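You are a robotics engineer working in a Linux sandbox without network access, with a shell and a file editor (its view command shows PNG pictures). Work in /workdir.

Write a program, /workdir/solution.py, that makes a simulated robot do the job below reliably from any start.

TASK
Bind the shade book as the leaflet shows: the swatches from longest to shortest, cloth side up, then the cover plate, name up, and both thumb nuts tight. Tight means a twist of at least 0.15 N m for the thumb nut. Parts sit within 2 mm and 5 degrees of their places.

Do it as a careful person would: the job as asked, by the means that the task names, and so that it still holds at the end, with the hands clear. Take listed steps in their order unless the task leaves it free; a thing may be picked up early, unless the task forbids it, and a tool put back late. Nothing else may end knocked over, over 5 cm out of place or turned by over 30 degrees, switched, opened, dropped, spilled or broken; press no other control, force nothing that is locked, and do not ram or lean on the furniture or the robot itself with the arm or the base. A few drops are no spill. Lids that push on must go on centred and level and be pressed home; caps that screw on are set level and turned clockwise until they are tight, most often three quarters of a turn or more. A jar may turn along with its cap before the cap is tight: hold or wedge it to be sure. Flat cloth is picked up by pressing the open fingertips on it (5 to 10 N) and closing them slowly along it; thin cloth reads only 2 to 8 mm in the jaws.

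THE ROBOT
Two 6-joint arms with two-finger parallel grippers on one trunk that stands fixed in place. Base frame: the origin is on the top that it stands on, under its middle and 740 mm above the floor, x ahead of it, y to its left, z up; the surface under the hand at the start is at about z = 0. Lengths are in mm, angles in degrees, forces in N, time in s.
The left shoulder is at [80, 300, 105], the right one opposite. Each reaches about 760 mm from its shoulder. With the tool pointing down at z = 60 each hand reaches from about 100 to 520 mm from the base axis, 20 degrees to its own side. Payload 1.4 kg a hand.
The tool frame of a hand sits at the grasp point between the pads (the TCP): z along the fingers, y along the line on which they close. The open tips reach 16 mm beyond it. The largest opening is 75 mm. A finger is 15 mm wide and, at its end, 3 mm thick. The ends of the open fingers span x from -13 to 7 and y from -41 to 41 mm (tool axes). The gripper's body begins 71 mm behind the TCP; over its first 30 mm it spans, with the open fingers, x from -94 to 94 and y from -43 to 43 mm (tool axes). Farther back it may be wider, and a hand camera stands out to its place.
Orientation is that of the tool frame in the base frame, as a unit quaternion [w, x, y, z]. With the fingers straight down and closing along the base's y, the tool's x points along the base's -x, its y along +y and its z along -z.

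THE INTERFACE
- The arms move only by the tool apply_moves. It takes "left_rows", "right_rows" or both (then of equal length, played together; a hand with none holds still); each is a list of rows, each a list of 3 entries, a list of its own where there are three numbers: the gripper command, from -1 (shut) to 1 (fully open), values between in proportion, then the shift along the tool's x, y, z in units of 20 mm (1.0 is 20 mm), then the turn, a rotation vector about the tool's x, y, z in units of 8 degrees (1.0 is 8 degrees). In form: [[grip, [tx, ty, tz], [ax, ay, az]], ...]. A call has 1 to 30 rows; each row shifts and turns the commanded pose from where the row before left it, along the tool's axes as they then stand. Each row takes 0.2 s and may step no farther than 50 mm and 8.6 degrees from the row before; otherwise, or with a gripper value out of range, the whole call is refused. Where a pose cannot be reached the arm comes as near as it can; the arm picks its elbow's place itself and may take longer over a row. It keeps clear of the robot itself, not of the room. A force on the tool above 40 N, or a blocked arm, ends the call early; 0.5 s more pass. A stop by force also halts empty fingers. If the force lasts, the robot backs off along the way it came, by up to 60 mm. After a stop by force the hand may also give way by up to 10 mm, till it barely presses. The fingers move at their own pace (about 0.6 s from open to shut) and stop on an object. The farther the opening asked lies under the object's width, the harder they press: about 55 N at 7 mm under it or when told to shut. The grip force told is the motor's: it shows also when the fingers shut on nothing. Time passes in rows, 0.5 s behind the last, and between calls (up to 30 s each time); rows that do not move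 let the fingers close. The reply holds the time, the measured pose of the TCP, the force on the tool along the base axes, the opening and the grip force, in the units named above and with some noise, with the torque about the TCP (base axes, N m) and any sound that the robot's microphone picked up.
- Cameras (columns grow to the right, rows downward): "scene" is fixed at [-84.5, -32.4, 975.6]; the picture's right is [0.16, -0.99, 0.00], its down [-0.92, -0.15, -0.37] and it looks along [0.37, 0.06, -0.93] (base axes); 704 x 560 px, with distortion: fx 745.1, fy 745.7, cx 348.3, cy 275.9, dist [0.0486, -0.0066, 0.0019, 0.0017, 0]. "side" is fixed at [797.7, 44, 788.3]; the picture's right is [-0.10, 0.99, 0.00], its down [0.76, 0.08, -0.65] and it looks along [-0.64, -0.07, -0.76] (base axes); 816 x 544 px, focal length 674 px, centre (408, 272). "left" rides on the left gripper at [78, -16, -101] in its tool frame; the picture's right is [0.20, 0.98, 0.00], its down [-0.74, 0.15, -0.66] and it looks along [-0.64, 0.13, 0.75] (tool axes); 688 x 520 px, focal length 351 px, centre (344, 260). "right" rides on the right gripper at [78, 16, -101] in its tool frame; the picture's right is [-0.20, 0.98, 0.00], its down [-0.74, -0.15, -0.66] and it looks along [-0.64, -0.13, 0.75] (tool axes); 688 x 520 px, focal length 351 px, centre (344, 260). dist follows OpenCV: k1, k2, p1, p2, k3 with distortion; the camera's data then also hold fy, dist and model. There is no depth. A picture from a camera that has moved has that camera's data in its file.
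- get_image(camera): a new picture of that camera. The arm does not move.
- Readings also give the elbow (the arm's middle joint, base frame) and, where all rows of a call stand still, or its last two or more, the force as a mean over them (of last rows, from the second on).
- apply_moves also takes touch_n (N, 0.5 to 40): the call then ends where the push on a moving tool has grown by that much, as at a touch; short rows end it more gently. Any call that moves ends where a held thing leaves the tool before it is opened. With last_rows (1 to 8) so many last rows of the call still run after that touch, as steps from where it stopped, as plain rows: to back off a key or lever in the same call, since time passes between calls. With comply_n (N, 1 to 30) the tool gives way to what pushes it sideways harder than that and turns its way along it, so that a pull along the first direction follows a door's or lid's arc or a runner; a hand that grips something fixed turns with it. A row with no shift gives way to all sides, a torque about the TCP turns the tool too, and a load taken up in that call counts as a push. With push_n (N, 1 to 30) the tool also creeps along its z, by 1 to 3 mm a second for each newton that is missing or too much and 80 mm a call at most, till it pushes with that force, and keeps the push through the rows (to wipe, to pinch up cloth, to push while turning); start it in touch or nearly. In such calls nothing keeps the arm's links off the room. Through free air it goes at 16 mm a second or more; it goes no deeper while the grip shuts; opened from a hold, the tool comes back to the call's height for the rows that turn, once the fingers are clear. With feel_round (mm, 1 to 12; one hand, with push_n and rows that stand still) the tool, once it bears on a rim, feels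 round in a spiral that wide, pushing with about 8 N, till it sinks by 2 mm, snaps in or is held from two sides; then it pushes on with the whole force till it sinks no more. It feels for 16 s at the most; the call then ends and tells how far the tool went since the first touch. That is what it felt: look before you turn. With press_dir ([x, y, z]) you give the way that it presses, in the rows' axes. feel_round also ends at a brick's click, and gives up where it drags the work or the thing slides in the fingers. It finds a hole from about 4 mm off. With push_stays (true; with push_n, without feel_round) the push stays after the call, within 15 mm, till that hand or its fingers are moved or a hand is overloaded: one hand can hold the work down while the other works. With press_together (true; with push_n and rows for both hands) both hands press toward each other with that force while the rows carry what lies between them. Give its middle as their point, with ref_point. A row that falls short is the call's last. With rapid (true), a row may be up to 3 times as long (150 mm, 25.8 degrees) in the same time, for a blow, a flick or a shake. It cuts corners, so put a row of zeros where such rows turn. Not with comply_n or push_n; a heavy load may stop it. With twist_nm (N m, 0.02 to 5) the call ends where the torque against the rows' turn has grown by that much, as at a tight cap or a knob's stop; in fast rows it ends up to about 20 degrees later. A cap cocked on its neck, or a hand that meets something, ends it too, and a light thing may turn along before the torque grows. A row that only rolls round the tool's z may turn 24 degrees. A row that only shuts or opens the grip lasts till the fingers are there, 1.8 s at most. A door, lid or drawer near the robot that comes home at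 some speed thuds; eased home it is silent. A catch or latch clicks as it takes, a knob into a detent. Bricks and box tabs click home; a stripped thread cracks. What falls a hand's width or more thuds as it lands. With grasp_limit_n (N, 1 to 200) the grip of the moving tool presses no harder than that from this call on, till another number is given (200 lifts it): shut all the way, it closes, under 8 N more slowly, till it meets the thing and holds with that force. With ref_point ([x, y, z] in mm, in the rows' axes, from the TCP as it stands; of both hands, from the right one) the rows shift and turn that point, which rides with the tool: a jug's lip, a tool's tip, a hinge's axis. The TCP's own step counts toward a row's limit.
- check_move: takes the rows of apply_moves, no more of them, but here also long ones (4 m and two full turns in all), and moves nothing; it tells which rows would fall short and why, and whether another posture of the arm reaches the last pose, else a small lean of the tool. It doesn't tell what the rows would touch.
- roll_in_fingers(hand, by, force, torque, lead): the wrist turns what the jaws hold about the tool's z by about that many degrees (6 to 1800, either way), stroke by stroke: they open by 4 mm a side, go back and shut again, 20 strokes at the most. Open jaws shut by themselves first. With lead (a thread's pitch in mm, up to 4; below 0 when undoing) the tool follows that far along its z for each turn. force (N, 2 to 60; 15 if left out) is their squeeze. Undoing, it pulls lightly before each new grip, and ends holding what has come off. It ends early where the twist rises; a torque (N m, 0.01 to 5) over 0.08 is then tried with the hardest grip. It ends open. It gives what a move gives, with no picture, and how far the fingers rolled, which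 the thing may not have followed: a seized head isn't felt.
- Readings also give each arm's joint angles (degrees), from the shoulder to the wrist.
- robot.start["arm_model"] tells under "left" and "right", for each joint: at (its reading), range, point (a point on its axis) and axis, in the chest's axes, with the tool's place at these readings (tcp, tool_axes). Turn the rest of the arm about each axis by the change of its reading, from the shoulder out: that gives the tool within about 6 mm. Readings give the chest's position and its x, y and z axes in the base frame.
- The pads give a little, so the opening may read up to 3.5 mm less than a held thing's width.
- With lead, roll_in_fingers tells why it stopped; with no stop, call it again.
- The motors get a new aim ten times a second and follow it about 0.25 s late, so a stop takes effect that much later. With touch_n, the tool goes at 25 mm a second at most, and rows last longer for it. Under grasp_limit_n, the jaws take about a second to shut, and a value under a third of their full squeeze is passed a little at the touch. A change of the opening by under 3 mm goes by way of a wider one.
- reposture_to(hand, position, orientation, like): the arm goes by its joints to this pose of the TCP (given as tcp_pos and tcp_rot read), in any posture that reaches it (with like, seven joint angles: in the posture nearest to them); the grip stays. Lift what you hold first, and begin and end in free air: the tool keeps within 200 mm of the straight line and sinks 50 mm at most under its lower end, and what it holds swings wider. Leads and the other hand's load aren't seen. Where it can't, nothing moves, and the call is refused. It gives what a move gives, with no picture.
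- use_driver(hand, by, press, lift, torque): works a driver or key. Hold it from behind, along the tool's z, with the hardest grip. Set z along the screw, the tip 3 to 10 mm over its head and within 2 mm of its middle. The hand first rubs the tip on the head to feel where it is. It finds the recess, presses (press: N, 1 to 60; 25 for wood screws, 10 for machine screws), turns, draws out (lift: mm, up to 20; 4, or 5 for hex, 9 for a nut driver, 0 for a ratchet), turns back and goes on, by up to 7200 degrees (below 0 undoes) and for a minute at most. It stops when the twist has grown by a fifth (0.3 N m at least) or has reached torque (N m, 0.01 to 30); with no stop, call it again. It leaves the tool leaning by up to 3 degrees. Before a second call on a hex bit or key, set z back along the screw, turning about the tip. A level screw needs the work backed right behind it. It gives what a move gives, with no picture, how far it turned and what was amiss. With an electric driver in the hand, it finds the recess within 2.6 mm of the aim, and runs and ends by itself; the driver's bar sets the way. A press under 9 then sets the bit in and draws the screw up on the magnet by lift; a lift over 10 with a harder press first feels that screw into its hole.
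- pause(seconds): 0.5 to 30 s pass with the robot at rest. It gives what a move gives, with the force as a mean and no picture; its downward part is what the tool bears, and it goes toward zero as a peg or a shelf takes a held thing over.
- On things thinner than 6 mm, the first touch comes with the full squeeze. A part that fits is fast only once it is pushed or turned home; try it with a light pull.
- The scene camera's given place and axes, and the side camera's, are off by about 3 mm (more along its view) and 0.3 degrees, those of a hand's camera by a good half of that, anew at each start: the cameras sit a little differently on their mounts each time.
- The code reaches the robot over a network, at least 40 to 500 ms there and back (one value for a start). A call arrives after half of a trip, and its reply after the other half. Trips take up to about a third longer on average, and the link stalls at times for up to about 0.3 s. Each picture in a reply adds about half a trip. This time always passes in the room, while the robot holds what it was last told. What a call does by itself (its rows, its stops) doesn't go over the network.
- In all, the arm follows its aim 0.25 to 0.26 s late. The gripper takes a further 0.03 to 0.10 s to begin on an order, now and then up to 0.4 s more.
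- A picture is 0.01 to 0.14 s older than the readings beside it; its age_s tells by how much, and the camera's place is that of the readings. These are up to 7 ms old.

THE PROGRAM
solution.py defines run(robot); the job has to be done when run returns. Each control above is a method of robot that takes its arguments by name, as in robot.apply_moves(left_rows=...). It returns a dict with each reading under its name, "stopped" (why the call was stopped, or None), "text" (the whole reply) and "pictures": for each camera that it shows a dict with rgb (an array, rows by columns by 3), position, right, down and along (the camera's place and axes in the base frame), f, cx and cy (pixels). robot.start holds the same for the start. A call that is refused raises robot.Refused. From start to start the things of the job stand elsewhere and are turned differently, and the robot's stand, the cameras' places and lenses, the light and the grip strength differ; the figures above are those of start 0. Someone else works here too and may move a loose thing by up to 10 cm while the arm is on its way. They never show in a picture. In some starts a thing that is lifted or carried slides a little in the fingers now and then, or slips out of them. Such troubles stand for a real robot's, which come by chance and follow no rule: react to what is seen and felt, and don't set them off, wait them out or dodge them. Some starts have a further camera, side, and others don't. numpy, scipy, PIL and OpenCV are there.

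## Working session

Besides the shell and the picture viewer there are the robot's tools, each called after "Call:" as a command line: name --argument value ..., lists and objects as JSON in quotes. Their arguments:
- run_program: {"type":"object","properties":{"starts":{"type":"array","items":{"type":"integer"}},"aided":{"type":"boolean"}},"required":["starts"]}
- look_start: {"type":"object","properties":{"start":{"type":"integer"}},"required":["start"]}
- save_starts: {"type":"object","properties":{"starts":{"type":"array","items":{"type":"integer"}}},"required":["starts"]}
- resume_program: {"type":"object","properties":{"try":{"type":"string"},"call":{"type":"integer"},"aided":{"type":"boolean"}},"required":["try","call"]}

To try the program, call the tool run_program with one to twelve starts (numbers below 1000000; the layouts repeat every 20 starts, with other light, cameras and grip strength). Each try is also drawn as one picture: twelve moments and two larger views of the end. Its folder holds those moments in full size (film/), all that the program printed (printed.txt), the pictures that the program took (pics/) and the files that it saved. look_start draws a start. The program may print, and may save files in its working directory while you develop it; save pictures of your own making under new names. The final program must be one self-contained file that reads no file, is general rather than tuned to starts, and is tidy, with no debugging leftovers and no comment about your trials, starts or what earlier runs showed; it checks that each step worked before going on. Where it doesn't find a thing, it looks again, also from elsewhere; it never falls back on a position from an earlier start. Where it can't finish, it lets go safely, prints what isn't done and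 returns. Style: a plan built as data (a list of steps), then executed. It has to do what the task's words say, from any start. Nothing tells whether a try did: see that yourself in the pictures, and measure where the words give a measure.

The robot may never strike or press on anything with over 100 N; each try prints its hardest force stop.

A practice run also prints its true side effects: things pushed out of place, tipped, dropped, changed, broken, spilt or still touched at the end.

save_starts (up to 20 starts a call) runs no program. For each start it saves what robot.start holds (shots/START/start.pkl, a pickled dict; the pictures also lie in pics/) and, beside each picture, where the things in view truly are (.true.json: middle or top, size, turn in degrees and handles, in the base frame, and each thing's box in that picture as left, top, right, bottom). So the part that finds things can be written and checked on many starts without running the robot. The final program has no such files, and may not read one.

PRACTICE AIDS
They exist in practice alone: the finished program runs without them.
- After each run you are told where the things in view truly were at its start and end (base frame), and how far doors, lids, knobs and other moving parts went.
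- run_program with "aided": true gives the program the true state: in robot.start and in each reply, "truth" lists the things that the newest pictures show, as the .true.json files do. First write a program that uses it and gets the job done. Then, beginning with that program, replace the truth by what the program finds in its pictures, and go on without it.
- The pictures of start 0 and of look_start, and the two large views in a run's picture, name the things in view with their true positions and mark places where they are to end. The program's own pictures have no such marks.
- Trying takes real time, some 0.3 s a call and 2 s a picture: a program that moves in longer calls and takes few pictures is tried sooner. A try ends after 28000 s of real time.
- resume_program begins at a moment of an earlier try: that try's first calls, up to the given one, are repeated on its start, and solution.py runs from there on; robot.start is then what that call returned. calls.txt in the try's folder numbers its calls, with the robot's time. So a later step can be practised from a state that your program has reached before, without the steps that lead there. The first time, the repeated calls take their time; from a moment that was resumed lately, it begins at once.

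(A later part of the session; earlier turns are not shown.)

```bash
        arm.glide(raised(arm.tool(), 25), 6)
        self.look(arm)
        return arm

    def miss(self, arm, goal, points):
        """How far the load will be from the goal once it is lowered to it: x, y and the turn."""
        T = arm.tool() @ arm.hold
        T = arm.lowered(T[2, 3] - goal[2, 3]) @ T
        return np.r_[goal[:2, 3] - T[:2, 3], np.radians(yaw_of(goal) - yaw_of(T)) * points]

    def trim(self, arm, goal, span):
        for _ in range(8):
            error = self.miss(arm, goal, span)
            if np.hypot(*error[:2]) + abs(error[2]) < 0.35:
                return
            T, J, _ = arm.chain.forward(arm.joints())
            lever = (T @ arm.hold)[:3, 3] - T[:3, 3]
            J = np.vstack([(J[:3] + np.cross(J[3:].T, lever).T)[:2], J[5] * span])[:, 3:]
            arm.nudge(np.r_[0, 0, 0, np.linalg.solve(J.T @ J + 100 * np.eye(3), J.T @ error)])

    def thread_plate(self, arm, plate):
        meet = raised(self.back.T, POST_HEIGHT + plate.thickness - 1)
        arm.travel(raised(meet, 18) @ inv(arm.hold), 92)
        for _ in range(8):
            self.look(arm, wide=_ == 0)
            error, gap = self.miss(arm, meet, HOLE_X), plate.T[2, 3] - meet[2, 3]
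            off = np.hypot(*error[:2]) + abs(error[2])
            note('hover', error, gap, np.degrees(rotvec(plate.T[:3, :3])))
            if off > 3 or tilt_of(arm.lowered(gap) @ plate.T) > 1.5 or gap < 1.5:
                arm.settle(inv(arm.lowered(14)) @ meet @ inv(arm.hold))
            elif gap > 8:
                arm.lower(gap - 5)
                self.trim(arm, meet, HOLE_X)
            elif off > 0.6:
                self.trim(arm, meet, HOLE_X)
            else:
                break
        arm.lower(gap + 9)
        self.look(arm)
        note('in', (inv(meet) @ plate.T)[:3, 3], np.degrees(rotvec(plate.T[:3, :3])))
        if plate.T[2, 3] - meet[2, 3] > -3:
            raise Trouble('not on the posts')
        arm.glide(raised(self.seat(plate), 4) @ inv(arm.hold), 4)
        self.look(arm)
        note('down', (inv(self.seat(plate)) @ plate.T)[:3, 3], np.degrees(rotvec(plate.T[:3, :3])))
        arm.set_opening(OPEN)
        arm.load = None
        plate.T[:] = self.seat(plate)
        self.stack.append(plate)
        arm.glide(raised(arm.tool(), 100 - arm.tool()[2, 3]), 12)
        view = self.look(arm, wide=True)
        count = fit(view, self.known, [plate], {plate: (3, 3, 3, 2, 2, 2)}, (8, 5, 3, 2))[plate]
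        note('placed', count, (inv(self.seat(plate)) @ plate.T)[:3, 3], np.degrees(rotvec(plate.T[:3, :3])))


def run(robot):
    job = Job(robot)
    job.survey()
    for plate in job.plates.values():
        job.thread_plate(job.pick_plate(plate), plate)
E
cat > dbg.py <<'E'


# ---- dev only
import pickle as _pk, traceback as _tb, time as _time
np.set_printoptions(precision=2, suppress=True, linewidth=200)
_LOG=[]; _OUT=open('out.txt','w'); _N=[0]; _LAST={}
def note(*a):
    print(f'[{_N[0]}|p{len(_LOG)-1}]',*[round(x,2) if isinstance(x,float) else x for x in a],file=_OUT,flush=True)
class _Spy:
    def __init__(s,r): s.r=r; s.Refused=r.Refused; s.start=r.start
    def __getattr__(s,n):
        f=getattr(s.r,n)
        def g(**k):
            o=f(**k); _N[0]+=1
            if n=='get_image':
                p=dict(o['pictures'][k['camera']]); _LOG.append(dict(tag=str(_N[0]),cam=k['camera'],pic=p,truth=o.get('truth'),r=_LAST.get('r')))
            elif 'left_tcp_pos' in o:
                _LAST['r']={a:b for a,b in o.items() if a not in('pictures','text','truth')}
                if o.get('stopped'): note('STOP',n,o['stopped'])
                extra=[l for l in o['text'].split('\n') if not l.startswith(('left','right','chest','t:','stopped','truth'))]
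                if extra: note('TEXT',extra)
            return o
        return g
_look=Job.look
def _look2(self,arm,*a,**k):
    s0=arm.shift.copy(); v=_look(self,arm,*a,**k)
    _LOG[-1].update(T=v.T.copy(),free=np.packbits(v.free),bodies=[(b.name,b.T.copy()) for b in self.known],tool=arm.tool(),load=arm.load.name if arm.load else None,hold=arm.hold.copy(),mount=arm.mount.copy(),gap=arm.gap())
    note('  look',arm.side[0],'tool',arm.tool()[:3,3].round(1),'d',(arm.shift-s0).round(1),'turn',np.degrees(rotvec(arm.turn)).round(1),' '.join(f'{b.name[:3]}{c[0]}/{c[1]}' for b,c in v.counts.items() if c[1]),
         *(['held',v.held,inv(arm.hold)[:3,3].round(1),np.degrees(rotvec(inv(arm.hold)[:3,:3]@np.diag([-1.,1,-1]))).round(1),'gap',arm.gap()] if arm.load else []))
    return v
Job.look=_look2
_run=run
def run(robot):
    t=_time.time()
    try: _run(_Spy(robot))
    except Exception: _tb.print_exc(file=_OUT); print('CRASH',_tb.format_exc()[-200:])
    note('real',_time.time()-t,'sim',_LAST['r']['t'])
    for l in _LOG: l['pic']['rgb']=None
    _pk.dump((None,_LOG),open('log.pkl','wb'))
E
cat > ../dev/t13.py <<'E'
import pickle,json,time,sys
exec(''.join(open(f'../src/{n}.py').read() for n in('p1_geometry','p2_vision','p3_arm','p4_job')))
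np.set_printoptions(precision=1,suppress=True,linewidth=200)
class R:
    def get_image(s,camera): return s.start
Arm.park=lambda s:None
for s in eval(sys.argv[1]):
    r=R(); r.start=pickle.load(open(f'../shots/{s}/start.pkl','rb')); j=Job(r); t=time.time(); j.survey()
    T={x['name'].split()[-1 if 'book' in x['name'] else 0]:x for x in json.load(open(f'../shots/{s}/pics/000_scene.true.json'))['things']}
    B=level(*T['board']['centre'][:2],11); G=B@inv(j.board.T); o=[]
    for n,p in j.plates.items():
        P=G@p.T; o.append(n+' '+(str(np.r_[P[:2,3]-T[n]['centre'][:2]-[LENGTH[n]/2-42,0],yaw_of(P)]) if p in j.known else 'NONE'))
    for a in j.arms: j.calibrate(a,View(r.start['pictures'][a.side]))
    print(s,round(time.time()-t,1),(j.board.T-B)[:2,3],*o,[a.mount_known for a in j.arms])
E
cd ../dev; python3 t13.py "range(20)"
```

```text
0 10.4 [ -3.5 -10.9] blue [ 0.1  0.2 -0.1] red [ 0.  -0.2 -0.1] green [ 0.2  0.  -0.1] black [ 0.1 -0.1 -0.1] yellow [ 0.1  0.1 -0.1] pink [ 0.2  0.3 -0.1] teal [0.2 0.2 0. ] cover [ 0.1  0.1 -0.2] [True, True]
1 10.0 [4.6 0.2] blue [-0.3 -0.   0. ] red [-0.3  2.   0. ] green [-0.4  1.3 -0. ] black [-0.2  1.7 -0.1] yellow [-0.2  0.7 -0.1] pink [-0.8  0.7 -0.1] teal [-0.8  1.7  0. ] cover [-0.1  0.1  0.1] [True, True]
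2 10.2 [ 3.7 -6.7] blue [-0.7  1.2 -0.2] red NONE green [-0.9  4.1  0.2] black [-1.   4.8 -0. ] yellow [-0.6  2.  -0. ] pink [-2.2  1.8 -0.1] teal [-2.5  4.8  0.2] cover [-0.4  0.2  0.3] [True, True]
3 10.3 [2.6 5.9] blue [-0.1 -0.7  0.1] red [-0.2 -1.1  0. ] green [-0.2 -1.1  0. ] black [-0.1 -1.1  0.1] yellow [-0.1 -0.7 -0.1] pink [ 0.  -0.9 -0.1] teal [-0.2 -1.4  0.2] cover [ 0.  -0.2 -0.2] [True, True]
4 10.2 [10.7 -3.7] blue [-0.8  0.2 -0. ] red [-1.   4.1  0.2] green [-0.9  2.5  0. ] black [-0.6  3.4  0. ] yellow [-0.6  1.1 -0.2] pink [-2.1  1.1 -0.3] teal [-2.4  3.1  0.1] cover [-0.3 -0.1 -0.2] [True, True]
5 10.3 [-4.5 -1.6] blue [-0.2  0.1 -0. ] red [-0.  -0.2  0.3] green [-0.1  0.   0. ] black [-0.1 -0.1  0.1] yellow [-0.1 -0.1  0. ] pink [-0.1  0.   0.1] teal [-0.1 -0.   0. ] cover [0. 0. 0.] [True, True]
6 10.5 [-8.8 -0.3] blue [-0.1 -0.   0.1] red [ 0.3 -0.2 -0.1] green [ 0.3 -0.  -0.1] black [ 0.1 -0.2 -0.1] yellow [-0.   0.2 -0.1] pink [ 0.4  0.2 -0. ] teal [ 0.6  0.2 -0. ] cover [ 0.   0.1 -0.1] [True, True]
7 10.3 [-0.3 -6.4] blue [-0.2 -0.  -0.1] red [-0.2 -0.2  0. ] green [-0.1  0.  -0. ] black [-0.1 -0.1  0. ] yellow [-0.2  0.1  0. ] pink [-0.1  0.2  0. ] teal [-0.1  0.   0. ] cover [0.  0.9 1.6] [True, True]
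8 10.1 [-0.4  0.4] blue [-0.2  0.2  0. ] red [-0.1 -0.6 -0.1] green [-0.1 -0.   0.1] black [-0.4 -0.7 -0.2] yellow [-0.2  0.1  0. ] pink [0.  0.1 0.1] teal [-0.  -0.2  0.1] cover [0.  0.1 0.1] [True, True]
9 10.2 [2.9 1.8] blue [-0.3  0.   0. ] red [ 0.1 -0.2  0. ] green [ 0.2 -0.1 -0. ] black [ 0.  -0.3 -0.1] yellow [-0.1  0.2  0.1] pink [-0.1  0.1 -0.1] teal [ 0.2  0.2 -0. ] cover [-355.1  640.5   89.4] [True, True]
10 10.0 [-0.5 -2.7] blue [-0.1 -0.   0. ] red [-0.1 -0.4 -0. ] green [-0.  -0.2  0. ] black [-0.  -0.5 -0.2] yellow [ 0.  -0.1  0. ] pink [ 0.1 -0.1  0. ] teal [ 0.  -0.2  0. ] cover [-0.   0.1  0. ] [True, True]
11 10.2 [-2.7 -4.9] blue [ 0.  -0.1  0. ] red [ 0.  -0.2 -0. ] green [ 0.1 -0.1  0. ] black [ 0.  -0.1  0.1] yellow [ 0.1 -0.1 -0. ] pink [ 0.1 -0.1  0.1] teal [ 0.1 -0.1 -0. ] cover [ 0.1 -0.1  0.2] [True, True]
12 10.3 [-3.2  5.2] blue [ 0.  -0.1  0. ] red [ 0.1 -0.1  0.2] green [ 0.  -0.3  0.1] black [ 0.1 -0.4  0.1] yellow [ 0.1 -0.2  0. ] pink [ 0.1 -0.4  0.1] teal [ 0.  -0.5  0.2] cover [-0.   0.   0.1] [True, True]
13 9.6 [-0.8 -3.7] blue [-0.1 -0.2 -0. ] red [-0.2 -0.1  0. ] green [-0.1 -0.2 -0. ] black [-0.1 -0.  -0. ] yellow [-0.1 -0.1 -0.1] pink [-0.1 -0.1 -0.1] teal [-0.1 -0.   0. ] cover [-0.  -0.   0.2] [True, True]
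14 9.9 [-5.   9.8] blue [-0.2 -0.2  0. ] red [-0.1 -0.1  0. ] green [-0.1 -0.3 -0. ] black [-0.1 -0.3 -0. ] yellow [-0.1 -0.2  0. ] pink [-0.1 -0.2  0. ] teal [-0.2 -0.2 -0.1] cover [ -28.1 -199.8  -89. ] [True, True]
15 10.1 [-4.   0.1] blue [-0.6  0.7  0.1] red [-0.6  4.5  0.1] green [-0.5  2.9 -0. ] black [-0.3  3.8 -0. ] yellow [-0.3  1.5 -0.2] pink [-1.5  1.4 -0.1] teal [-1.7  3.7  0.1] cover [-0.2  0.2  0. ] [True, True]
16 10.2 [0.2 6. ] blue [-0.2 -0.3  0. ] red [-0.1 -0.4  0.1] green [-0.1 -0.2  0.1] black [-0.2  0.   0.1] yellow [-0.1 -0.2 -0.1] pink [ 0.  -0.3  0. ] teal [-0.2 -0.3  0.1] cover [-0.  -0.   0.1] [True, True]
17 10.1 [-2.3  5.2] blue [-0.2 -0.8  0.1] red [-0.5 -0.3  0. ] green [-0.3 -0.6  0.1] black [-0.3 -0.4  0.1] yellow [-0.2 -0.4 -0. ] pink [-0.2 -0.6 -0. ] teal [-0.6 -0.7  0.1] cover [-0.2 -0.2 -0.3] [True, True]
18 10.0 [-0.2 -6.8] blue [-0.3  0.3 -0.1] red [-0.4 -0.4 -0. ] green [-0. -0.  0.] black [-0.3 -0.1  0. ] yellow [-0.2  0.2  0. ] pink [-0.1  0.3  0.1] teal [-0.  -0.1  0. ] cover [148.4 -37.5  87.6] [True, True]
19 10.3 [-3.3 -1.2] blue [-0.2  0.2  0. ] red [-136.1 -379.8   -0.1] green [-0.1  0.4  0. ] black [-0.1  0.4 -0. ] yellow [-0.1  0.2 -0.1] pink [-0.1  0.2 -0. ] teal [-0.1  0.5  0. ] cover [-0.   0.1 -0. ] [True, True]
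```

```bash
cd /workdir; ls; ls src dev; wc -l src/*.py; cat src/p1_geometry.py
```

```text
dev
pics
runs
shots
solution.py
src
start0
summ.py
dev:
cam.py
e1.py
e2.py
e3.py
e4.py
kin.py
mot.py
pnp.pkl
t1.py
t10.py
t11.py
t12.py
t13.py
t2.py
t3.py
t4.py
t5.py
t6.py
t7.py
t8.py
t9.py
view.py
vis.py

src:
dbg.py
p1_geometry.py
p2_vision.py
p3_arm.py
p4_job.py
   39 src/dbg.py
  122 src/p1_geometry.py
  342 src/p2_vision.py
  145 src/p3_arm.py
  208 src/p4_job.py
  856 total
"""Binds the shade book: seven swatches and the cover go on the two posts, then both nuts are screwed tight.

The parts are known by their shapes and colours. The scene camera finds them; the hand cameras, fitted to the
parts' edges, tell where the hands truly are. Lengths are in mm, angles in degrees unless they are joint vectors.
"""
import cv2
import numpy as np
from scipy.spatial.transform import Rotation

# The plates in binding order, with their lengths. A plate's frame lies on its top face, midway between
# the holes, with x toward the head end; the back's frame lies likewise between the posts.
LENGTH = {'blue': 238, 'red': 216, 'green': 194, 'black': 172, 'yellow': 150, 'pink': 128, 'teal': 106, 'cover': 84}
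THICKNESS = {name: 4.0 if name == 'cover' else 3.0 for name in LENGTH}
HEAD, HALF_WIDTH, HOLE_X, HOLE_RADIUS = 42.0, 28.0, 26.0, 2.85
BOARD_TOP, BACK_TOP, RISER_TOP = 11.0, 21.0, 20.0
POST_HEIGHT, POST_RADIUS = 36.0, 2.5
BACK_ON_BOARD = 74.0
NUT_RADIUS, NUT_HEIGHT, NUT_HEAD, COLLAR_RADIUS = 12.5, 14.0, 10.0, 7.0
UP = np.array([0.0, 0.0, 1.0])


class Trouble(Exception):
    """A step did not work out; it may be tried again."""


def rot(v):
    return cv2.Rodrigues(np.asarray(v, float))[0]


def rotvec(R):
    return Rotation.from_matrix(R).as_rotvec()


def unit(v):
    return np.asarray(v, float) / (np.linalg.norm(v) + 1e-12)


def angle(a, b):
    return float(np.degrees(np.arccos(np.clip(unit(a) @ unit(b), -1, 1))))


def pose(R=np.eye(3), t=(0, 0, 0)):
    T = np.eye(4)
    T[:3, :3], T[:3, 3] = R, t
    return T


def inv(T):
    return pose(T[:3, :3].T, -T[:3, :3].T @ T[:3, 3])


def carry(T, X):
    return np.asarray(X, float) @ T[:3, :3].T + T[:3, 3]


def level(x, y, z, yaw=0.0):
    return pose(rot(UP * np.radians(yaw)), (x, y, z))


def raised(T, dz):
    return pose(t=UP * dz) @ T


def moved(T, step, pivot):
    """T shifted by step[:3] and turned by the rotation vector step[3:] about the pivot."""
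    R = rot(step[3:])
    return pose(R, pivot + step[:3] - R @ pivot) @ T


def yaw_of(T):
    return float(np.degrees(np.arctan2(T[1, 0], T[0, 0])))


def tilt_of(T):
    return angle(T[:3, 2], UP)


def hand_axes(heading, lean):
    """Fingers down with the camera behind them; lean swings the fingertips forward about the closing line."""
    return rot(UP * np.radians(heading)) @ rot([0, -np.radians(lean), 0]) @ np.diag([-1.0, 1.0, -1.0])


class Chain:
    """An arm's kinematics, from the model that the robot gives."""
    JOINTS = [0, 1, 3, 4, 5, 6]

    def __init__(self, model, chest):
        self.at = np.radians(model['at'])[self.JOINTS]
        self.limits = np.radians(model['range'])[self.JOINTS] + np.radians([3, -3])
        self.limits[2, 0] = np.radians(30)
        self.points = np.array(model['point'])[self.JOINTS] + chest
        self.axes = np.array([unit(a) for a in np.array(model['axis'])[self.JOINTS]])
        self.tool = pose(Rotation.from_matrix(np.array(model['tool_axes']).T).as_matrix(), np.add(model['tcp'], chest))
        self.foot = self.points[0, :2]

    def forward(self, q):
        """The tool's pose, its Jacobian and the joints' places."""
        R, t, axes, points = np.eye(3), np.zeros(3), np.empty((6, 3)), np.empty((6, 3))
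        for i in range(6):
            axes[i], points[i] = R @ self.axes[i], R @ self.points[i] + t
            R = R @ rot(self.axes[i] * (q[i] - self.at[i]))
            t = points[i] - R @ self.points[i]
        T = pose(R, t) @ self.tool
        return T, np.vstack([np.cross(axes, T[:3, 3] - points).T, axes.T]), points

    def solve(self, T, near=None):
        """The joint angles for a tool pose, or None where it is out of reach."""
        if near is None:
            wrist = carry(T, [-45, 0, -165])[:2] - self.foot
            bearing = np.arctan2(wrist[1], wrist[0])
            roll = (np.arctan2(-T[0, 1], T[1, 1]) - bearing + np.pi) % (2 * np.pi) - np.pi
            near = np.array([bearing * self.axes[0, 2], 0.2, 1.7, 1.0, np.pi / 2, roll * np.sign(self.axes[5, 2])])
        q, weight = np.clip(near, *self.limits.T), np.array([1, 1, 1, 200, 200, 200.0])
        for _ in range(25):
            now, J, _ = self.forward(q)
            error = np.r_[T[:3, 3] - now[:3, 3], rotvec(T[:3, :3] @ now[:3, :3].T)] * weight
            if np.linalg.norm(error) < 0.03:
                return q
            J = J * weight[:, None]
            step = np.linalg.solve(J.T @ J + 16 * np.eye(6), J.T @ error)
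            q = np.clip(q + step * min(1, 0.5 / np.abs(step).max()), *self.limits.T)
        return None
```

```bash
cd /workdir; cat src/p2_vision.py
```

```text
# ---------------------------------------------------------------- seeing

# Each surface's log(R/G), log(B/G) and log brightness, and how far these spread.
COLOURS = {
    'blue': ((-0.10, 0.31, 4.28), (0.10, 0.11, 0.35)), 'red': ((0.66, 0.10, 4.45), (0.14, 0.10, 0.35)),
    'green': ((-0.19, -0.31, 5.05), (0.09, 0.11, 0.35)), 'black': ((0.01, 0.0, 4.25), (0.07, 0.07, 0.35)),
    'yellow': ((0.24, -0.78, 4.85), (0.09, 0.17, 0.35)), 'pink': ((0.39, 0.11, 5.05), (0.11, 0.08, 0.35)),
    'teal': ((-0.63, 0.02, 4.60), (0.16, 0.09, 0.35)), 'white': ((0.04, -0.05, 5.42), (0.06, 0.07, 0.22)),
    'back': ((0.44, -0.27, 4.50), (0.13, 0.12, 0.40)), 'wood': ((0.16, -0.34, 5.00), (0.07, 0.12, 0.45)),
    'table': ((0.10, -0.11, 4.80), (0.06, 0.07, 0.40)), 'brass': ((0.25, -0.90, 4.80), (0.13, 0.25, 0.50)),
    'finger': ((0.04, -0.02, 4.10), (0.09, 0.08, 0.40))}
CLASS = {None: -1, **{name: i for i, name in enumerate(COLOURS)}}
MEAN, SPREAD = (np.array([c[i] for c in COLOURS.values()], np.float32) for i in (0, 1))


def feature(rgb):
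    f = np.log(rgb.astype(np.float32) + 12)
    return np.stack([f[..., 0] - f[..., 1], f[..., 2] - f[..., 1], f.mean(-1)], -1)


def likeness(features, k):
    return 1 / (1 + ((((features - MEAN[k]) / SPREAD[k]) ** 2).sum(-1) / 6) ** 2)


class View:
    """A picture with its camera; `free` marks the pixels that the robot itself does not cover."""

    def __init__(self, picture):
        self.rgb = np.asarray(picture['rgb']).astype(np.float32)
        axes = np.array([picture['right'], picture['down'], picture['along']], float).T
        self.T = pose(Rotation.from_matrix(axes).as_matrix(), picture['position'])
        self.f = np.array([picture['f'], picture.get('fy', picture['f'])], float)
        self.c = np.array([picture['cx'], picture['cy']], float) - 0.5
        self.dist = np.array(picture.get('dist', np.zeros(5)), float)
        self.free = np.ones(self.rgb.shape[:2], np.uint8)
        self.pivot = self.eye

    @property
    def eye(self):
        return self.T[:3, 3].copy()

    def pixels(self, Y):
        z = np.maximum(Y[..., 2], 1.0)
        x, y = Y[..., 0] / z, Y[..., 1] / z
        if self.dist.any():
            k1, k2, p1, p2, k3 = self.dist
            r = np.minimum(x * x + y * y, 2)
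            g = 1 + r * (k1 + r * (k2 + r * k3))
            x, y = x * g + 2 * p1 * x * y + p2 * (r + 2 * x * x), y * g + p1 * (r + 2 * y * y) + 2 * p2 * x * y
        return np.clip(np.stack([x, y], -1) * self.f + self.c, -2e4, 2e4)

    def project(self, X):
        return self.pixels(carry(inv(self.T), X))

    def shows(self, X):
        Y = carry(inv(self.T), X)
        u, (h, w) = self.pixels(Y), self.free.shape
        within = (Y[..., 2] > 25) & (u > 3).all(-1) & (u < [w - 4, h - 4]).all(-1)
        return within & (self.free[np.clip(u[..., 1], 0, h - 1).astype(int), np.clip(u[..., 0], 0, w - 1).astype(int)] > 0)

    def sample(self, u):
        u = u.astype(np.float32)
        return cv2.remap(self.rgb, u[..., 0], u[..., 1], cv2.INTER_LINEAR, borderMode=cv2.BORDER_REPLICATE)

    def cover(self, X):
        cv2.fillConvexPoly(self.free, cv2.convexHull(np.round(self.project(X)).astype(np.int32)), 0)

    def cover_gripper(self, tool, gap):
        finger = np.array([(8, -1.2, 16.5), (8, 4.2, 16.5), (-7, -1.2, 17), (-7, 4.2, 17), (-62, -1.2, -52),
                           (8, 8, -8), (8, 36, -52), (8, -1.2, -62), (8, 36, -62), (-62, 30, -62)])
        for side in (-1, 1):
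            self.cover(carry(tool, (finger + [0, gap / 2, 0]) * [1, side, 1]))
        self.free[int(self.project(carry(tool, [6, 0, -56]))[1]):] = 0


# An edge point is a row: place, direction, way to the inside, inside colour, outside colour, and whether
# it counts only as an outline (where the face below it is turned away from the camera).
def line(a, b, inward, inside, outside=None, step=4.0, outline=False):
    a, b = np.array(a, float), np.array(b, float)
    length = np.linalg.norm(b - a)
    n = max(2, int((length - 2) / step))
    return [[*(a + unit(b - a) * (1 + (i + 0.5) * (length - 2) / n)), *unit(b - a), *inward,
             CLASS[inside], CLASS[outside], outline] for i in range(n)]


def ring(centre, radius, count, colour, hole=False):
    sign = 1 if hole else -1
    return [[centre[0] + radius * c, centre[1] + radius * s, centre[2], -s, c, 0, sign * c, sign * s, 0, CLASS[colour], -1, 0]
            for c, s in ((np.cos(a), np.sin(a)) for a in np.arange(count) * 2 * np.pi / count)]


def rectangle(x0, x1, y0, y1, colour, step):
    corners = [(x0, y0, 0), (x1, y0, 0), (x1, y1, 0), (x0, y1, 0)]
    return [row for a, b in zip(corners, corners[1:] + corners[:1])
            for row in line(a, b, np.cross(UP, unit(np.subtract(b, a))), colour, None, step, True)]


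def patch(x0, x1, y0, y1, z, colour, step=8.0):
    xs, ys = (np.linspace(a, b, 2 * max(1, round((b - a) / step)) + 1)[1::2] for a, b in ((x0, x1), (y0, y1)))
    return [[x, y, z, CLASS[colour]] for x in xs for y in ys]


class Body:
    """A rigid thing: its edge points, coloured surface points, enclosing boxes and pose."""

    def __init__(self, name, edges, patches=(), boxes=()):
        self.name, self.T = name, np.eye(4)
        self.edges = np.array(edges, float).reshape(-1, 12)
        self.patches = np.array(patches, float).reshape(-1, 4)
        self.boxes = np.array(boxes, float).reshape(-1, 6)

    @property
    def pivot(self):
        return self.T[:3, 3].copy()

    def edges_from(self, eye):
        E = self.edges
        return E[(E[:, 11] == 0) | (((eye - E[:, :3]) * E[:, 6:9]).sum(1) > 0)]


class Plate(Body):
    def __init__(self, name):
        self.thickness, self.tail = THICKNESS[name], HEAD - LENGTH[name]
        w = HALF_WIDTH
        bands = [(self.tail, HEAD, 'white')] if name == 'cover' else [
            (self.tail, -34, name), (-34, -20, 'white'), (-20, 20, name), (20, HEAD, 'white')]
        edges, patches = [], []
        for i, (a, b, colour) in enumerate(bands):
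            patches += patch(a, b, -w, w, 0, colour)
            for side in (-1, 1):
                edges += line((a, side * w, 0), (b, side * w, 0), (0, -side, 0), colour, outline=colour == 'white')
            edges += line((a, -w, 0), (a, w, 0), (1, 0, 0), colour, bands[i - 1][2] if i else None, outline=name == 'cover')
        edges += line((HEAD, -w, 0), (HEAD, w, 0), (-1, 0, 0), 'white', outline=True)
        for x in (-HOLE_X, HOLE_X):
            edges += ring((x, 0, 0), HOLE_RADIUS, 12, 'white', hole=True)
        super().__init__(name, edges, patches, [[self.tail, -w, -self.thickness, HEAD, w, 0]])


class Back(Body):
    def __init__(self):
        super().__init__('back', rectangle(-209, 51, -34.7, 34.7, 'back', 4), patch(-209, 51, -35, 35, 0, 'back'),
                         [[-209, -35, -10, 51, 35, 0]])


class Posts(Body):
    """The bright threaded ends of both posts, in the back's frame."""

    def __init__(self):
        super().__init__('posts', [], [], [[x - 2.5, -2.5, 0, x + 2.5, 2.5, POST_HEIGHT] for x in (-HOLE_X, HOLE_X)])

    def edges_from(self, eye):
        rows = []
        for x in (-HOLE_X, HOLE_X):
            centre = np.array([x, 0, POST_HEIGHT - 2.5])
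            sight = unit(centre - eye)
            across = unit(np.cross(sight, UP))
            for side in (-1, 1):
                for dz in np.arange(-7.5, -2, 0.75):
                    rows.append([*(centre + dz * UP + side * 2.43 * across), *UP, *(-side * across), CLASS['brass'], -1, 0])
            for a in np.linspace(-0.7, 0.7, 9):
                out = np.cross(across, sight) * np.cos(a) + across * np.sin(a)
                rows.append([*(centre + 2.9 * out), *np.cross(out, sight), *-out, CLASS['brass'], -1, 0])
        return np.array(rows)


class Board(Body):
    def __init__(self):
        around = [(-200, -165, -330, 330), (-160, 160, -380, -335), (-160, 160, 335, 380)]
        super().__init__('board', rectangle(-159.8, 159.8, -329.8, 329.8, 'wood', 8),
                         patch(-160, 160, -330, 330, 0, 'wood', 12)
                         + [p for area in around for p in patch(*area, -BOARD_TOP, 'table', 12)])


class Fingertips(Body):
    """The outlines of both fingertips, in the tool's frame."""

    def __init__(self, gap):
        edges = []
        for s in (-1, 1):
            y = s * gap / 2
            for a, b, inward in (((5.5, y + s * 2.7, 14.7), (5.9, y + s * 6.4, -7.3), (0, -s, 0)),
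                                 ((5.5, y, 14.7), (-6.3, y, 14.8), (0, s, 0)),
                                 ((-6.3, y, 14.8), (-26.3, y, -10.2), (0, s, 0)),
                                 ((5.5, y, 14.7), (5.5, y + s * 2.7, 14.7), (-0.7, 0, -0.7))):
                edges += line(a, b, inward, 'finger', step=2)
        super().__init__('fingertips', edges)


def hidden(X, eye, bodies, own, margin=0.0):
    """Which of the points lie behind another body."""
    out, grow = np.zeros(len(X), bool), np.array([margin, margin, 0])
    for body in bodies:
        if body is own or not len(body.boxes):
            continue
        start = carry(inv(body.T), X)
        ray = carry(inv(body.T), eye) - start
        ray[np.abs(ray) < 1e-6] = 1e-6
        for box in body.boxes:
            a, b = (box[:3] - grow - start) / ray, (box[3:] + grow - start) / ray
            out |= np.maximum(np.minimum(a, b).max(1), 4e-3) < np.minimum(np.maximum(a, b).min(1), 1)
    return out


def visible_edges(view, body, bodies):
    E = body.edges_from(carry(inv(body.T), view.eye))
    E = E[view.shows(carry(body.T, E[:, :3]))]
    return E[~hidden(carry(body.T, E[:, :3]), view.eye, bodies, body, 1.5)]


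def find_edges(view, body, E, reach):
    """Searches across each edge point for the edge in the picture; gives its place, its normal and a weight."""
    u, ahead, inner = (view.project(carry(body.T, E[:, :3] + d)) for d in (0, E[:, 3:6], E[:, 6:9]))
    along = (ahead - u) / (np.linalg.norm(ahead - u, axis=1)[:, None] + 1e-9)
    normal = along[:, ::-1] * [-1, 1]
    normal *= -np.sign(((inner - u) * normal).sum(1))[:, None]
    s = np.arange(-reach - 3, reach + 3.01, 0.5)
    probe = u[:, None] + s[None, :, None] * normal[:, None]
    profile = sum(view.sample(probe + k * along[:, None]) for k in (-1, 0, 1)) / 3
    features, inside, outside = feature(profile), E[:, 9:10].astype(int), E[:, 10:11].astype(int)
    slope, s = np.linalg.norm(profile[:, 7:-5] - profile[:, 5:-7], axis=2), s[6:-6]
    beyond = features[:, 11:-1]
    match = likeness(features[:, 1:-11], inside) * np.where(
        outside < 0, 1 - 0.7 * likeness(beyond, inside), likeness(beyond, outside))
    match[:, 1:-1] *= (slope[:, 1:-1] >= slope[:, :-2]) & (slope[:, 1:-1] > slope[:, 2:])
    match[:, [0, -1]] = 0
    k = np.clip((np.sqrt(slope) * match * (1 - 0.4 * (s / reach) ** 2)).argmax(1), 1, len(s) - 2)
    i = np.arange(len(E))
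    a, b, c = slope[i, k - 1], slope[i, k], slope[i, k + 1]
    offset = s[k] + 0.25 * np.clip((a - c) / np.minimum(a - 2 * b + c, -1e-3), -1, 1)
    return u + offset[:, None] * normal, normal, np.clip((b - 5) / 20, 0, 1) * np.clip(match[i, k] * 2.5 - 0.25, 0, 1)


def fit(view, bodies, used, loose, reaches):
    """Moves the things in `loose` (the view, bodies) until the used bodies' edges lie on the picture's.

    `loose` maps each thing to how far it may be off: x, y, z, then three turns. Bodies that share one
    pose array move as one. Gives, for each used body, its number of points that fit and that were sought.
    """
    things = list(loose)
    starts, pivots = [t.T.copy() for t in things], [t.pivot.copy() for t in things]
    prior = 1 / np.concatenate([np.r_[loose[t][:3], np.radians(loose[t][3:])] for t in things]) ** 2
    state, found = np.zeros(len(prior)), []

    def misfit(X, U, N):
        return ((view.project(X) - U) * N).sum(1)

    for reach in reaches:
        found = [(b, E, *find_edges(view, b, E, reach)) for b in used for E in [visible_edges(view, b, bodies)] if len(E)]
        if not found:
            break
        rows, residuals = [], []
        for body, E, U, N, W in found:
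            X = carry(body.T, E[:, :3])
            r = misfit(X, U, N)
            g = np.stack([(misfit(X + 0.05 * e, U, N) - r) / 0.05 for e in np.eye(3)], 1)
            rows.append(np.hstack([np.c_[g, np.cross(X - p, g)] * (-1 if t is view else t.T is body.T)
                                   for t, p in zip(things, pivots)]))
            residuals.append(r)
        J, r, W = np.vstack(rows), np.concatenate(residuals), np.concatenate([f[4] for f in found])
        step = np.zeros(len(prior))
        for scale in np.geomspace(reach / 2, max(0.5, reach / 8), 8):
            w = W / (1 + ((r + J @ step) / scale) ** 2) ** 2 / max(1, 1.5 * scale) ** 2
            step = -np.linalg.solve(J.T @ (J * w[:, None]) + np.diag(prior), J.T @ (w * r) + prior * state)
        state += step
        for i, thing in enumerate(things):
            thing.T[:] = moved(starts[i], state[6 * i:6 * i + 6], pivots[i])
    counts = {body: (0, 0) for body in used}
    for body, E, U, N, W in found:
        counts[body] = int(((np.abs(misfit(carry(body.T, E[:, :3]), U, N)) < 1) & (W > 0.2)).sum()), len(E)
    return counts


def share(count):
    return count[0] / max(count[1], 12)


def aim_by_colour(view, bodies, span=7.0):
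    """Turns the camera to where the bodies' colours agree best with the picture."""
    k = 4
    features = feature(cv2.resize(view.rgb, None, fx=1 / k, fy=1 / k, interpolation=cv2.INTER_AREA))
    h, w = features.shape[:2]
    free = cv2.resize(view.free, (w, h), interpolation=cv2.INTER_NEAREST)
    maps = np.stack([np.pad((cv2.GaussianBlur(likeness(features, c), (0, 0), 0.8) - 0.35) * free, 1) for c in range(len(MEAN))])
    points = np.vstack([np.c_[X, b.patches[:, 3]][~hidden(X, view.eye, bodies, b)]
                        for b in bodies for X in [carry(b.T, b.patches[:, :3])]])
    Y = carry(inv(view.T), points[:, :3])
    near = (Y[:, 2] > 30) & (np.abs(view.pixels(Y) - view.c) < view.c + 60).all(1)
    Y, colour = Y[near], points[near, 3].astype(int)
    weight = np.clip((200 / Y[:, 2]) ** 2, 0.1, 2) * np.where(colour == CLASS['wood'], 0.7, 1)
    grid = np.radians(np.linspace(-span, span, 19)) * view.f[0] / k
    du, dv = (a.ravel() for a in np.meshgrid(grid, grid))
    best, change = -np.inf, None
    for rise in (0, -8, 8):
        for roll in np.radians(np.linspace(-span, span, 7) * 0.8):
            shift, R = rise * view.T[2, :3], rot(UP * roll)
            u = view.pixels((Y - shift) @ R) / k + 1
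            score = maps[colour, np.clip(u[:, 1] + dv[:, None], 0, h + 1).astype(int),
                         np.clip(u[:, 0] + du[:, None], 0, w + 1).astype(int)] @ weight
            i = score.argmax()
            if score[i] > best:
                best, change = score[i], pose(R @ rot(np.array([dv[i], -du[i], 0]) * k / view.f[0]), shift)
    view.T[:] = view.T @ change


def ground_plan(view, area, z, cell, bodies=()):
    """The picture laid on the level plane z: the points, their colours, and which of them are in sight."""
    x, y = np.meshgrid(np.arange(area[0], area[1], cell), np.arange(area[2], area[3], cell), indexing='ij')
    X = np.stack([x, y, np.full(x.shape, float(z))], -1)
    seen = view.shows(X) & ~hidden(X.reshape(-1, 3), view.eye, bodies, None, 2.0).reshape(x.shape)
    return X, feature(view.sample(view.project(X))), seen


def candidates(view, body, area, z, yaws, bodies=(), count=3, cell=3.0):
    """The level poses, best first, at which a flat body's pattern of colours shows in the picture."""
    X, features, seen = ground_plan(view, area, z, cell, bodies)
    colours = body.patches[:, 3].astype(int)
    main = np.bincount(colours).argmax()
    x0, y0, _, x1, y1, _ = body.boxes[0]
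    rim = np.array(rectangle(x0 - 7, x1 + 7, y0 - 7, y1 + 7, None, 8))[:, :2]
    middle = np.array([(x0 + x1) / 2, 0])
    maps = {c: cv2.GaussianBlur((likeness(features, c) - 0.4) * seen, (0, 0), 0.7) for c in set(colours)}
    half, found = int((x1 - x0) / 2 / cell) + 9, []
    for yaw in yaws:
        R = rot(UP * np.radians(yaw))[:2, :2]
        score = 0
        for c, plane in maps.items():
            kernel = np.zeros((2 * half + 1, 2 * half + 1), np.float32)
            for points, weight in ((body.patches[colours == c, :2], 1.0 if c == main else 2.0), (rim, -1.0 * (c == main))):
                cells = np.round((points - middle) @ R.T / cell).astype(int) + half
                np.add.at(kernel, (cells[:, 0], cells[:, 1]), weight)
            score = score + cv2.filter2D(plane, -1, kernel, borderType=cv2.BORDER_CONSTANT)
        for _ in range(2):
            i, j = np.unravel_index(score.argmax(), score.shape)
            found.append((score[i, j], X[i, j, :2], yaw))
            score[max(0, i - 12):i + 13, max(0, j - 12):j + 13] = -np.inf
    kept = []
    for score, centre, yaw in sorted(found, key=lambda f: -f[0]):
        if score > 0 and all(np.linalg.norm(centre - c) > 30 or abs((yaw - y + 180) % 360 - 180) > 30 for c, y in kept):
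            kept.append((centre, yaw))
    return [level(*centre, z, yaw) @ pose(t=(-middle[0], 0, 0)) for centre, yaw in kept[:count]]
```

```bash
cd /workdir; cat src/p3_arm.py; cat src/dbg.py
```

```text
# ---------------------------------------------------------------- moving

FRICTION = np.radians([0.45, 1.4, 0.9, 0.95, 0.9, 0.75])  # how far each joint trails its command
OPEN = 75.0


class Arm:
    """One arm, commanded joint by joint. Poses are true ones; the readings' error is learnt from pictures."""

    def __init__(self, robot, side, start):
        self.robot, self.side, self.reply = robot, side, start
        self.sign = 1 if side == 'left' else -1
        self.chain = Chain(start['arm_model'][side], np.array(start['chest position']))
        self.command, self.opening = self.joints(), self.gap()
        self.shift, self.turn = np.zeros(3), np.eye(3)
        self.mount, self.mount_known = np.zeros(3), False
        self.kick = np.radians([0.8, 2.0, 1.3, 1.0, 1.0, 0.9])
        self.load, self.hold = None, np.eye(4)
        self.parked = False

    def joints(self):
        return np.radians(self.reply[self.side + '_joint angles'])[Chain.JOINTS]

    def gap(self):
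        return float(self.reply[self.side + '_finger_gap'])

    def reading(self):
        w, x, y, z = self.reply[self.side + '_tcp_rot']
        return pose(Rotation.from_quat([x, y, z, w]).as_matrix(), self.reply[self.side + '_tcp_pos'])

    def tool(self):
        T = self.reading()
        return pose(self.turn @ T[:3, :3], T[:3, 3] + self.shift)

    def learn(self, tool):
        T = self.reading()
        self.shift, self.turn = tool[:3, 3] - T[:3, 3], tool[:3, :3] @ T[:3, :3].T

    def solve(self, T, near=None):
        return self.chain.solve(pose(self.turn.T @ T[:3, :3], T[:3, 3] - self.shift), near)

    def joints_for(self, T, near=None):
        q = self.solve(T, near)
        if q is None:
            raise Trouble(f'the {self.side} hand cannot reach {np.round(T[:3, 3])}')
        return q

    def play(self, path, **options):
        """Commands the joint vectors one after the other, a row each unless the step is too long."""
        rows, now = [], self.chain.forward(self.command)[0]
        grip = float(np.clip(self.opening / OPEN * 2 - 1, -1, 1))
        for q in path:
            goal = self.chain.forward(q)[0]
            shift, turn = goal[:3, 3] - now[:3, 3], rotvec(now[:3, :3].T @ goal[:3, :3])
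            n = int(max(np.linalg.norm(shift) / 45, np.degrees(np.linalg.norm(turn)) / 8.3)) + 1
            for i in range(n):
                axes = now[:3, :3] @ rot(turn * i / n)
                rows.append([grip, (axes.T @ shift / n / 20).tolist(), (np.degrees(turn) / n / 8).tolist()])
            now = goal
        self.parked = False
        for i in range(0, len(rows), 30):
            self.reply = self.robot.apply_moves(**{self.side + '_rows': rows[i:i + 30]}, **options)
            if self.reply['stopped']:
                self.command = self.joints()
                raise Trouble(f'the {self.side} arm was stopped: {self.reply["stopped"]}')
        self.command = path[-1].copy()

    def set_opening(self, opening, **options):
        self.opening = opening
        self.play([self.command] * 2, **options)

    def straight(self, T, step, start=None):
        """The joint vectors along the straight line to T."""
        q = self.joints() if start is None else start
        A, B = self.chain.forward(q)[0], self.chain.forward(self.joints_for(T, q))[0]
        shift, turn = B[:3, 3] - A[:3, 3], rotvec(B[:3, :3] @ A[:3, :3].T)
        n, path = int(max(np.linalg.norm(shift) / step, np.degrees(np.linalg.norm(turn)) / 6)) + 1, []
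        for k in np.arange(1, n + 1) / n:
            q = self.chain.solve(moved(A, np.r_[shift, turn] * k, A[:3, 3]), q)
            if q is None:
                raise Trouble(f'the {self.side} hand has no straight way to {np.round(T[:3, 3])}')
            path.append(q)
        return path

    def glide(self, T, step=8.0):
        """Moves in a straight line, each joint's command leading by its friction."""
        path = self.straight(T, step)
        lead = FRICTION * np.clip((path[-1] - self.joints()) / np.radians(0.6), -1, 1)
        self.play([q + lead for q in path] + [path[-1] + lead])

    def settle(self, T, way=None, step=20.0):
        """Moves to T and shakes the joints, ever less, into the middle of their friction bands."""
        way = way or self.straight(T, step)
        q = way[-1]
        shake = [q + FRICTION * a for a in (-2.0, 1.8, -1.6, 1.4, -1.2, 1.0, -0.8, 0.6)]
        self.play(way + [np.clip(s, *(self.chain.limits + np.radians([-2, 2])).T) for s in shake] + [q])
        error = self.joints() - self.command
        self.command += error * (0.7 if np.abs(error).max() < np.radians(1) else 1.0)

    def way_to(self, T, height):
        """Up to the height, across by the joints without sinking, and down to T."""
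        here = self.tool()
        way = self.straight(raised(here, max(0.0, height - here[2, 3])), 25)
        a, b = way[-1], self.joints_for(raised(T, max(0.0, height - T[2, 3])))
        A, B = (self.chain.forward(q)[0] for q in (a, b))
        n = int(max(np.linalg.norm(B[:3, 3] - A[:3, 3]) / 35, np.degrees(np.abs(b - a).max()) / 7)) + 2
        for k in (1 - np.cos(np.arange(1, n + 1) * np.pi / n)) / 2:
            q = a + (b - a) * k
            between = self.chain.forward(q)[0]
            lifted = self.chain.solve(raised(between, A[2, 3] + (B[2, 3] - A[2, 3]) * k - between[2, 3]), q)
            way.append(q if lifted is None else lifted)
        return way + self.straight(T, 20, b)

    def travel(self, T, height):
        self.settle(T, self.way_to(T, height))

    def park(self, bearing=30.0, radius=300.0):
        spot = self.chain.foot + radius * np.array([np.cos(np.radians(bearing)), self.sign * np.sin(np.radians(bearing))])
        self.play(self.way_to(pose(hand_axes(self.sign * bearing, 10), (*spot, 140)), 105))
        self.parked = True

    def nudge(self, change):
        """Steps joints by a fraction of a degree with one short pulse, whose strength adapts."""
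        before, active = self.joints(), np.abs(change) > np.radians(0.06)
        way = np.sign(change) * active
        self.play([before, before + way * (self.kick + 1.2 * np.abs(change)), before + change * active])
        gone = (self.joints() - before) * way
        self.kick += active * np.clip(0.6 * (np.abs(change) - gone), -np.radians(0.25), np.radians(0.15))
        self.kick += active * (gone < np.radians(0.05)) * np.radians(0.1)
        self.kick = np.clip(self.kick, 0.8 * FRICTION, 3.5 * FRICTION)

    def lower(self, depth):
        """Sinks by the shoulder alone, so that the other joints stay stuck where they are."""
        q = self.joints()
        change = -depth / self.chain.forward(q)[1][2, 1]
        n = int(abs(depth) / 3) + 1
        shoulder = np.eye(6)[1]
        self.play([q + shoulder * (np.sign(change) * FRICTION[1] + change * k / n) for k in range(1, n + 1)])

    def lowered(self, depth):
        """The rigid motion that `lower` makes."""
        T, J, _ = self.chain.forward(self.joints())
        return moved(np.eye(4), J[:, 1] * -depth / J[2, 1], T[:3, 3])


# ---- dev only
import pickle as _pk, traceback as _tb, time as _time
np.set_printoptions(precision=2, suppress=True, linewidth=200)
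_LOG=[]; _OUT=open('out.txt','w'); _N=[0]; _LAST={}
def note(*a):
    print(f'[{_N[0]}|p{len(_LOG)-1}]',*[round(x,2) if isinstance(x,float) else x for x in a],file=_OUT,flush=True)
class _Spy:
    def __init__(s,r): s.r=r; s.Refused=r.Refused; s.start=r.start
    def __getattr__(s,n):
        f=getattr(s.r,n)
        def g(**k):
            o=f(**k); _N[0]+=1
            if n=='get_image':
                p=dict(o['pictures'][k['camera']]); _LOG.append(dict(tag=str(_N[0]),cam=k['camera'],pic=p,truth=o.get('truth'),r=_LAST.get('r')))
            elif 'left_tcp_pos' in o:
                _LAST['r']={a:b for a,b in o.items() if a not in('pictures','text','truth')}
                if o.get('stopped'): note('STOP',n,o['stopped'])
                extra=[l for l in o['text'].split('\n') if not l.startswith(('left','right','chest','t:','stopped','truth'))]
                if extra: note('TEXT',extra)
            return o
        return g
_look=Job.look
def _look2(self,arm,*a,**k):
    s0=arm.shift.copy(); v=_look(self,arm,*a,**k)
    _LOG[-1].update(T=v.T.copy(),free=np.packbits(v.free),bodies=[(b.name,b.T.copy()) for b in self.known],tool=arm.tool(),load=arm.load.name if arm.load else None,hold=arm.hold.copy(),mount=arm.mount.copy(),gap=arm.gap())
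    note('  look',arm.side[0],'tool',arm.tool()[:3,3].round(1),'d',(arm.shift-s0).round(1),'turn',np.degrees(rotvec(arm.turn)).round(1),' '.join(f'{b.name[:3]}{c[0]}/{c[1]}' for b,c in v.counts.items() if c[1]),
         *(['held',v.held,inv(arm.hold)[:3,3].round(1),np.degrees(rotvec(inv(arm.hold)[:3,:3]@np.diag([-1.,1,-1]))).round(1),'gap',arm.gap()] if arm.load else []))
    return v
Job.look=_look2
_run=run
def run(robot):
    t=_time.time()
    try: _run(_Spy(robot))
    except Exception: _tb.print_exc(file=_OUT); print('CRASH',_tb.format_exc()[-200:])
    note('real',_time.time()-t,'sim',_LAST['r']['t'])
    for l in _LOG: l['pic']['rgb']=None
    _pk.dump((None,_LOG),open('log.pkl','wb'))
```

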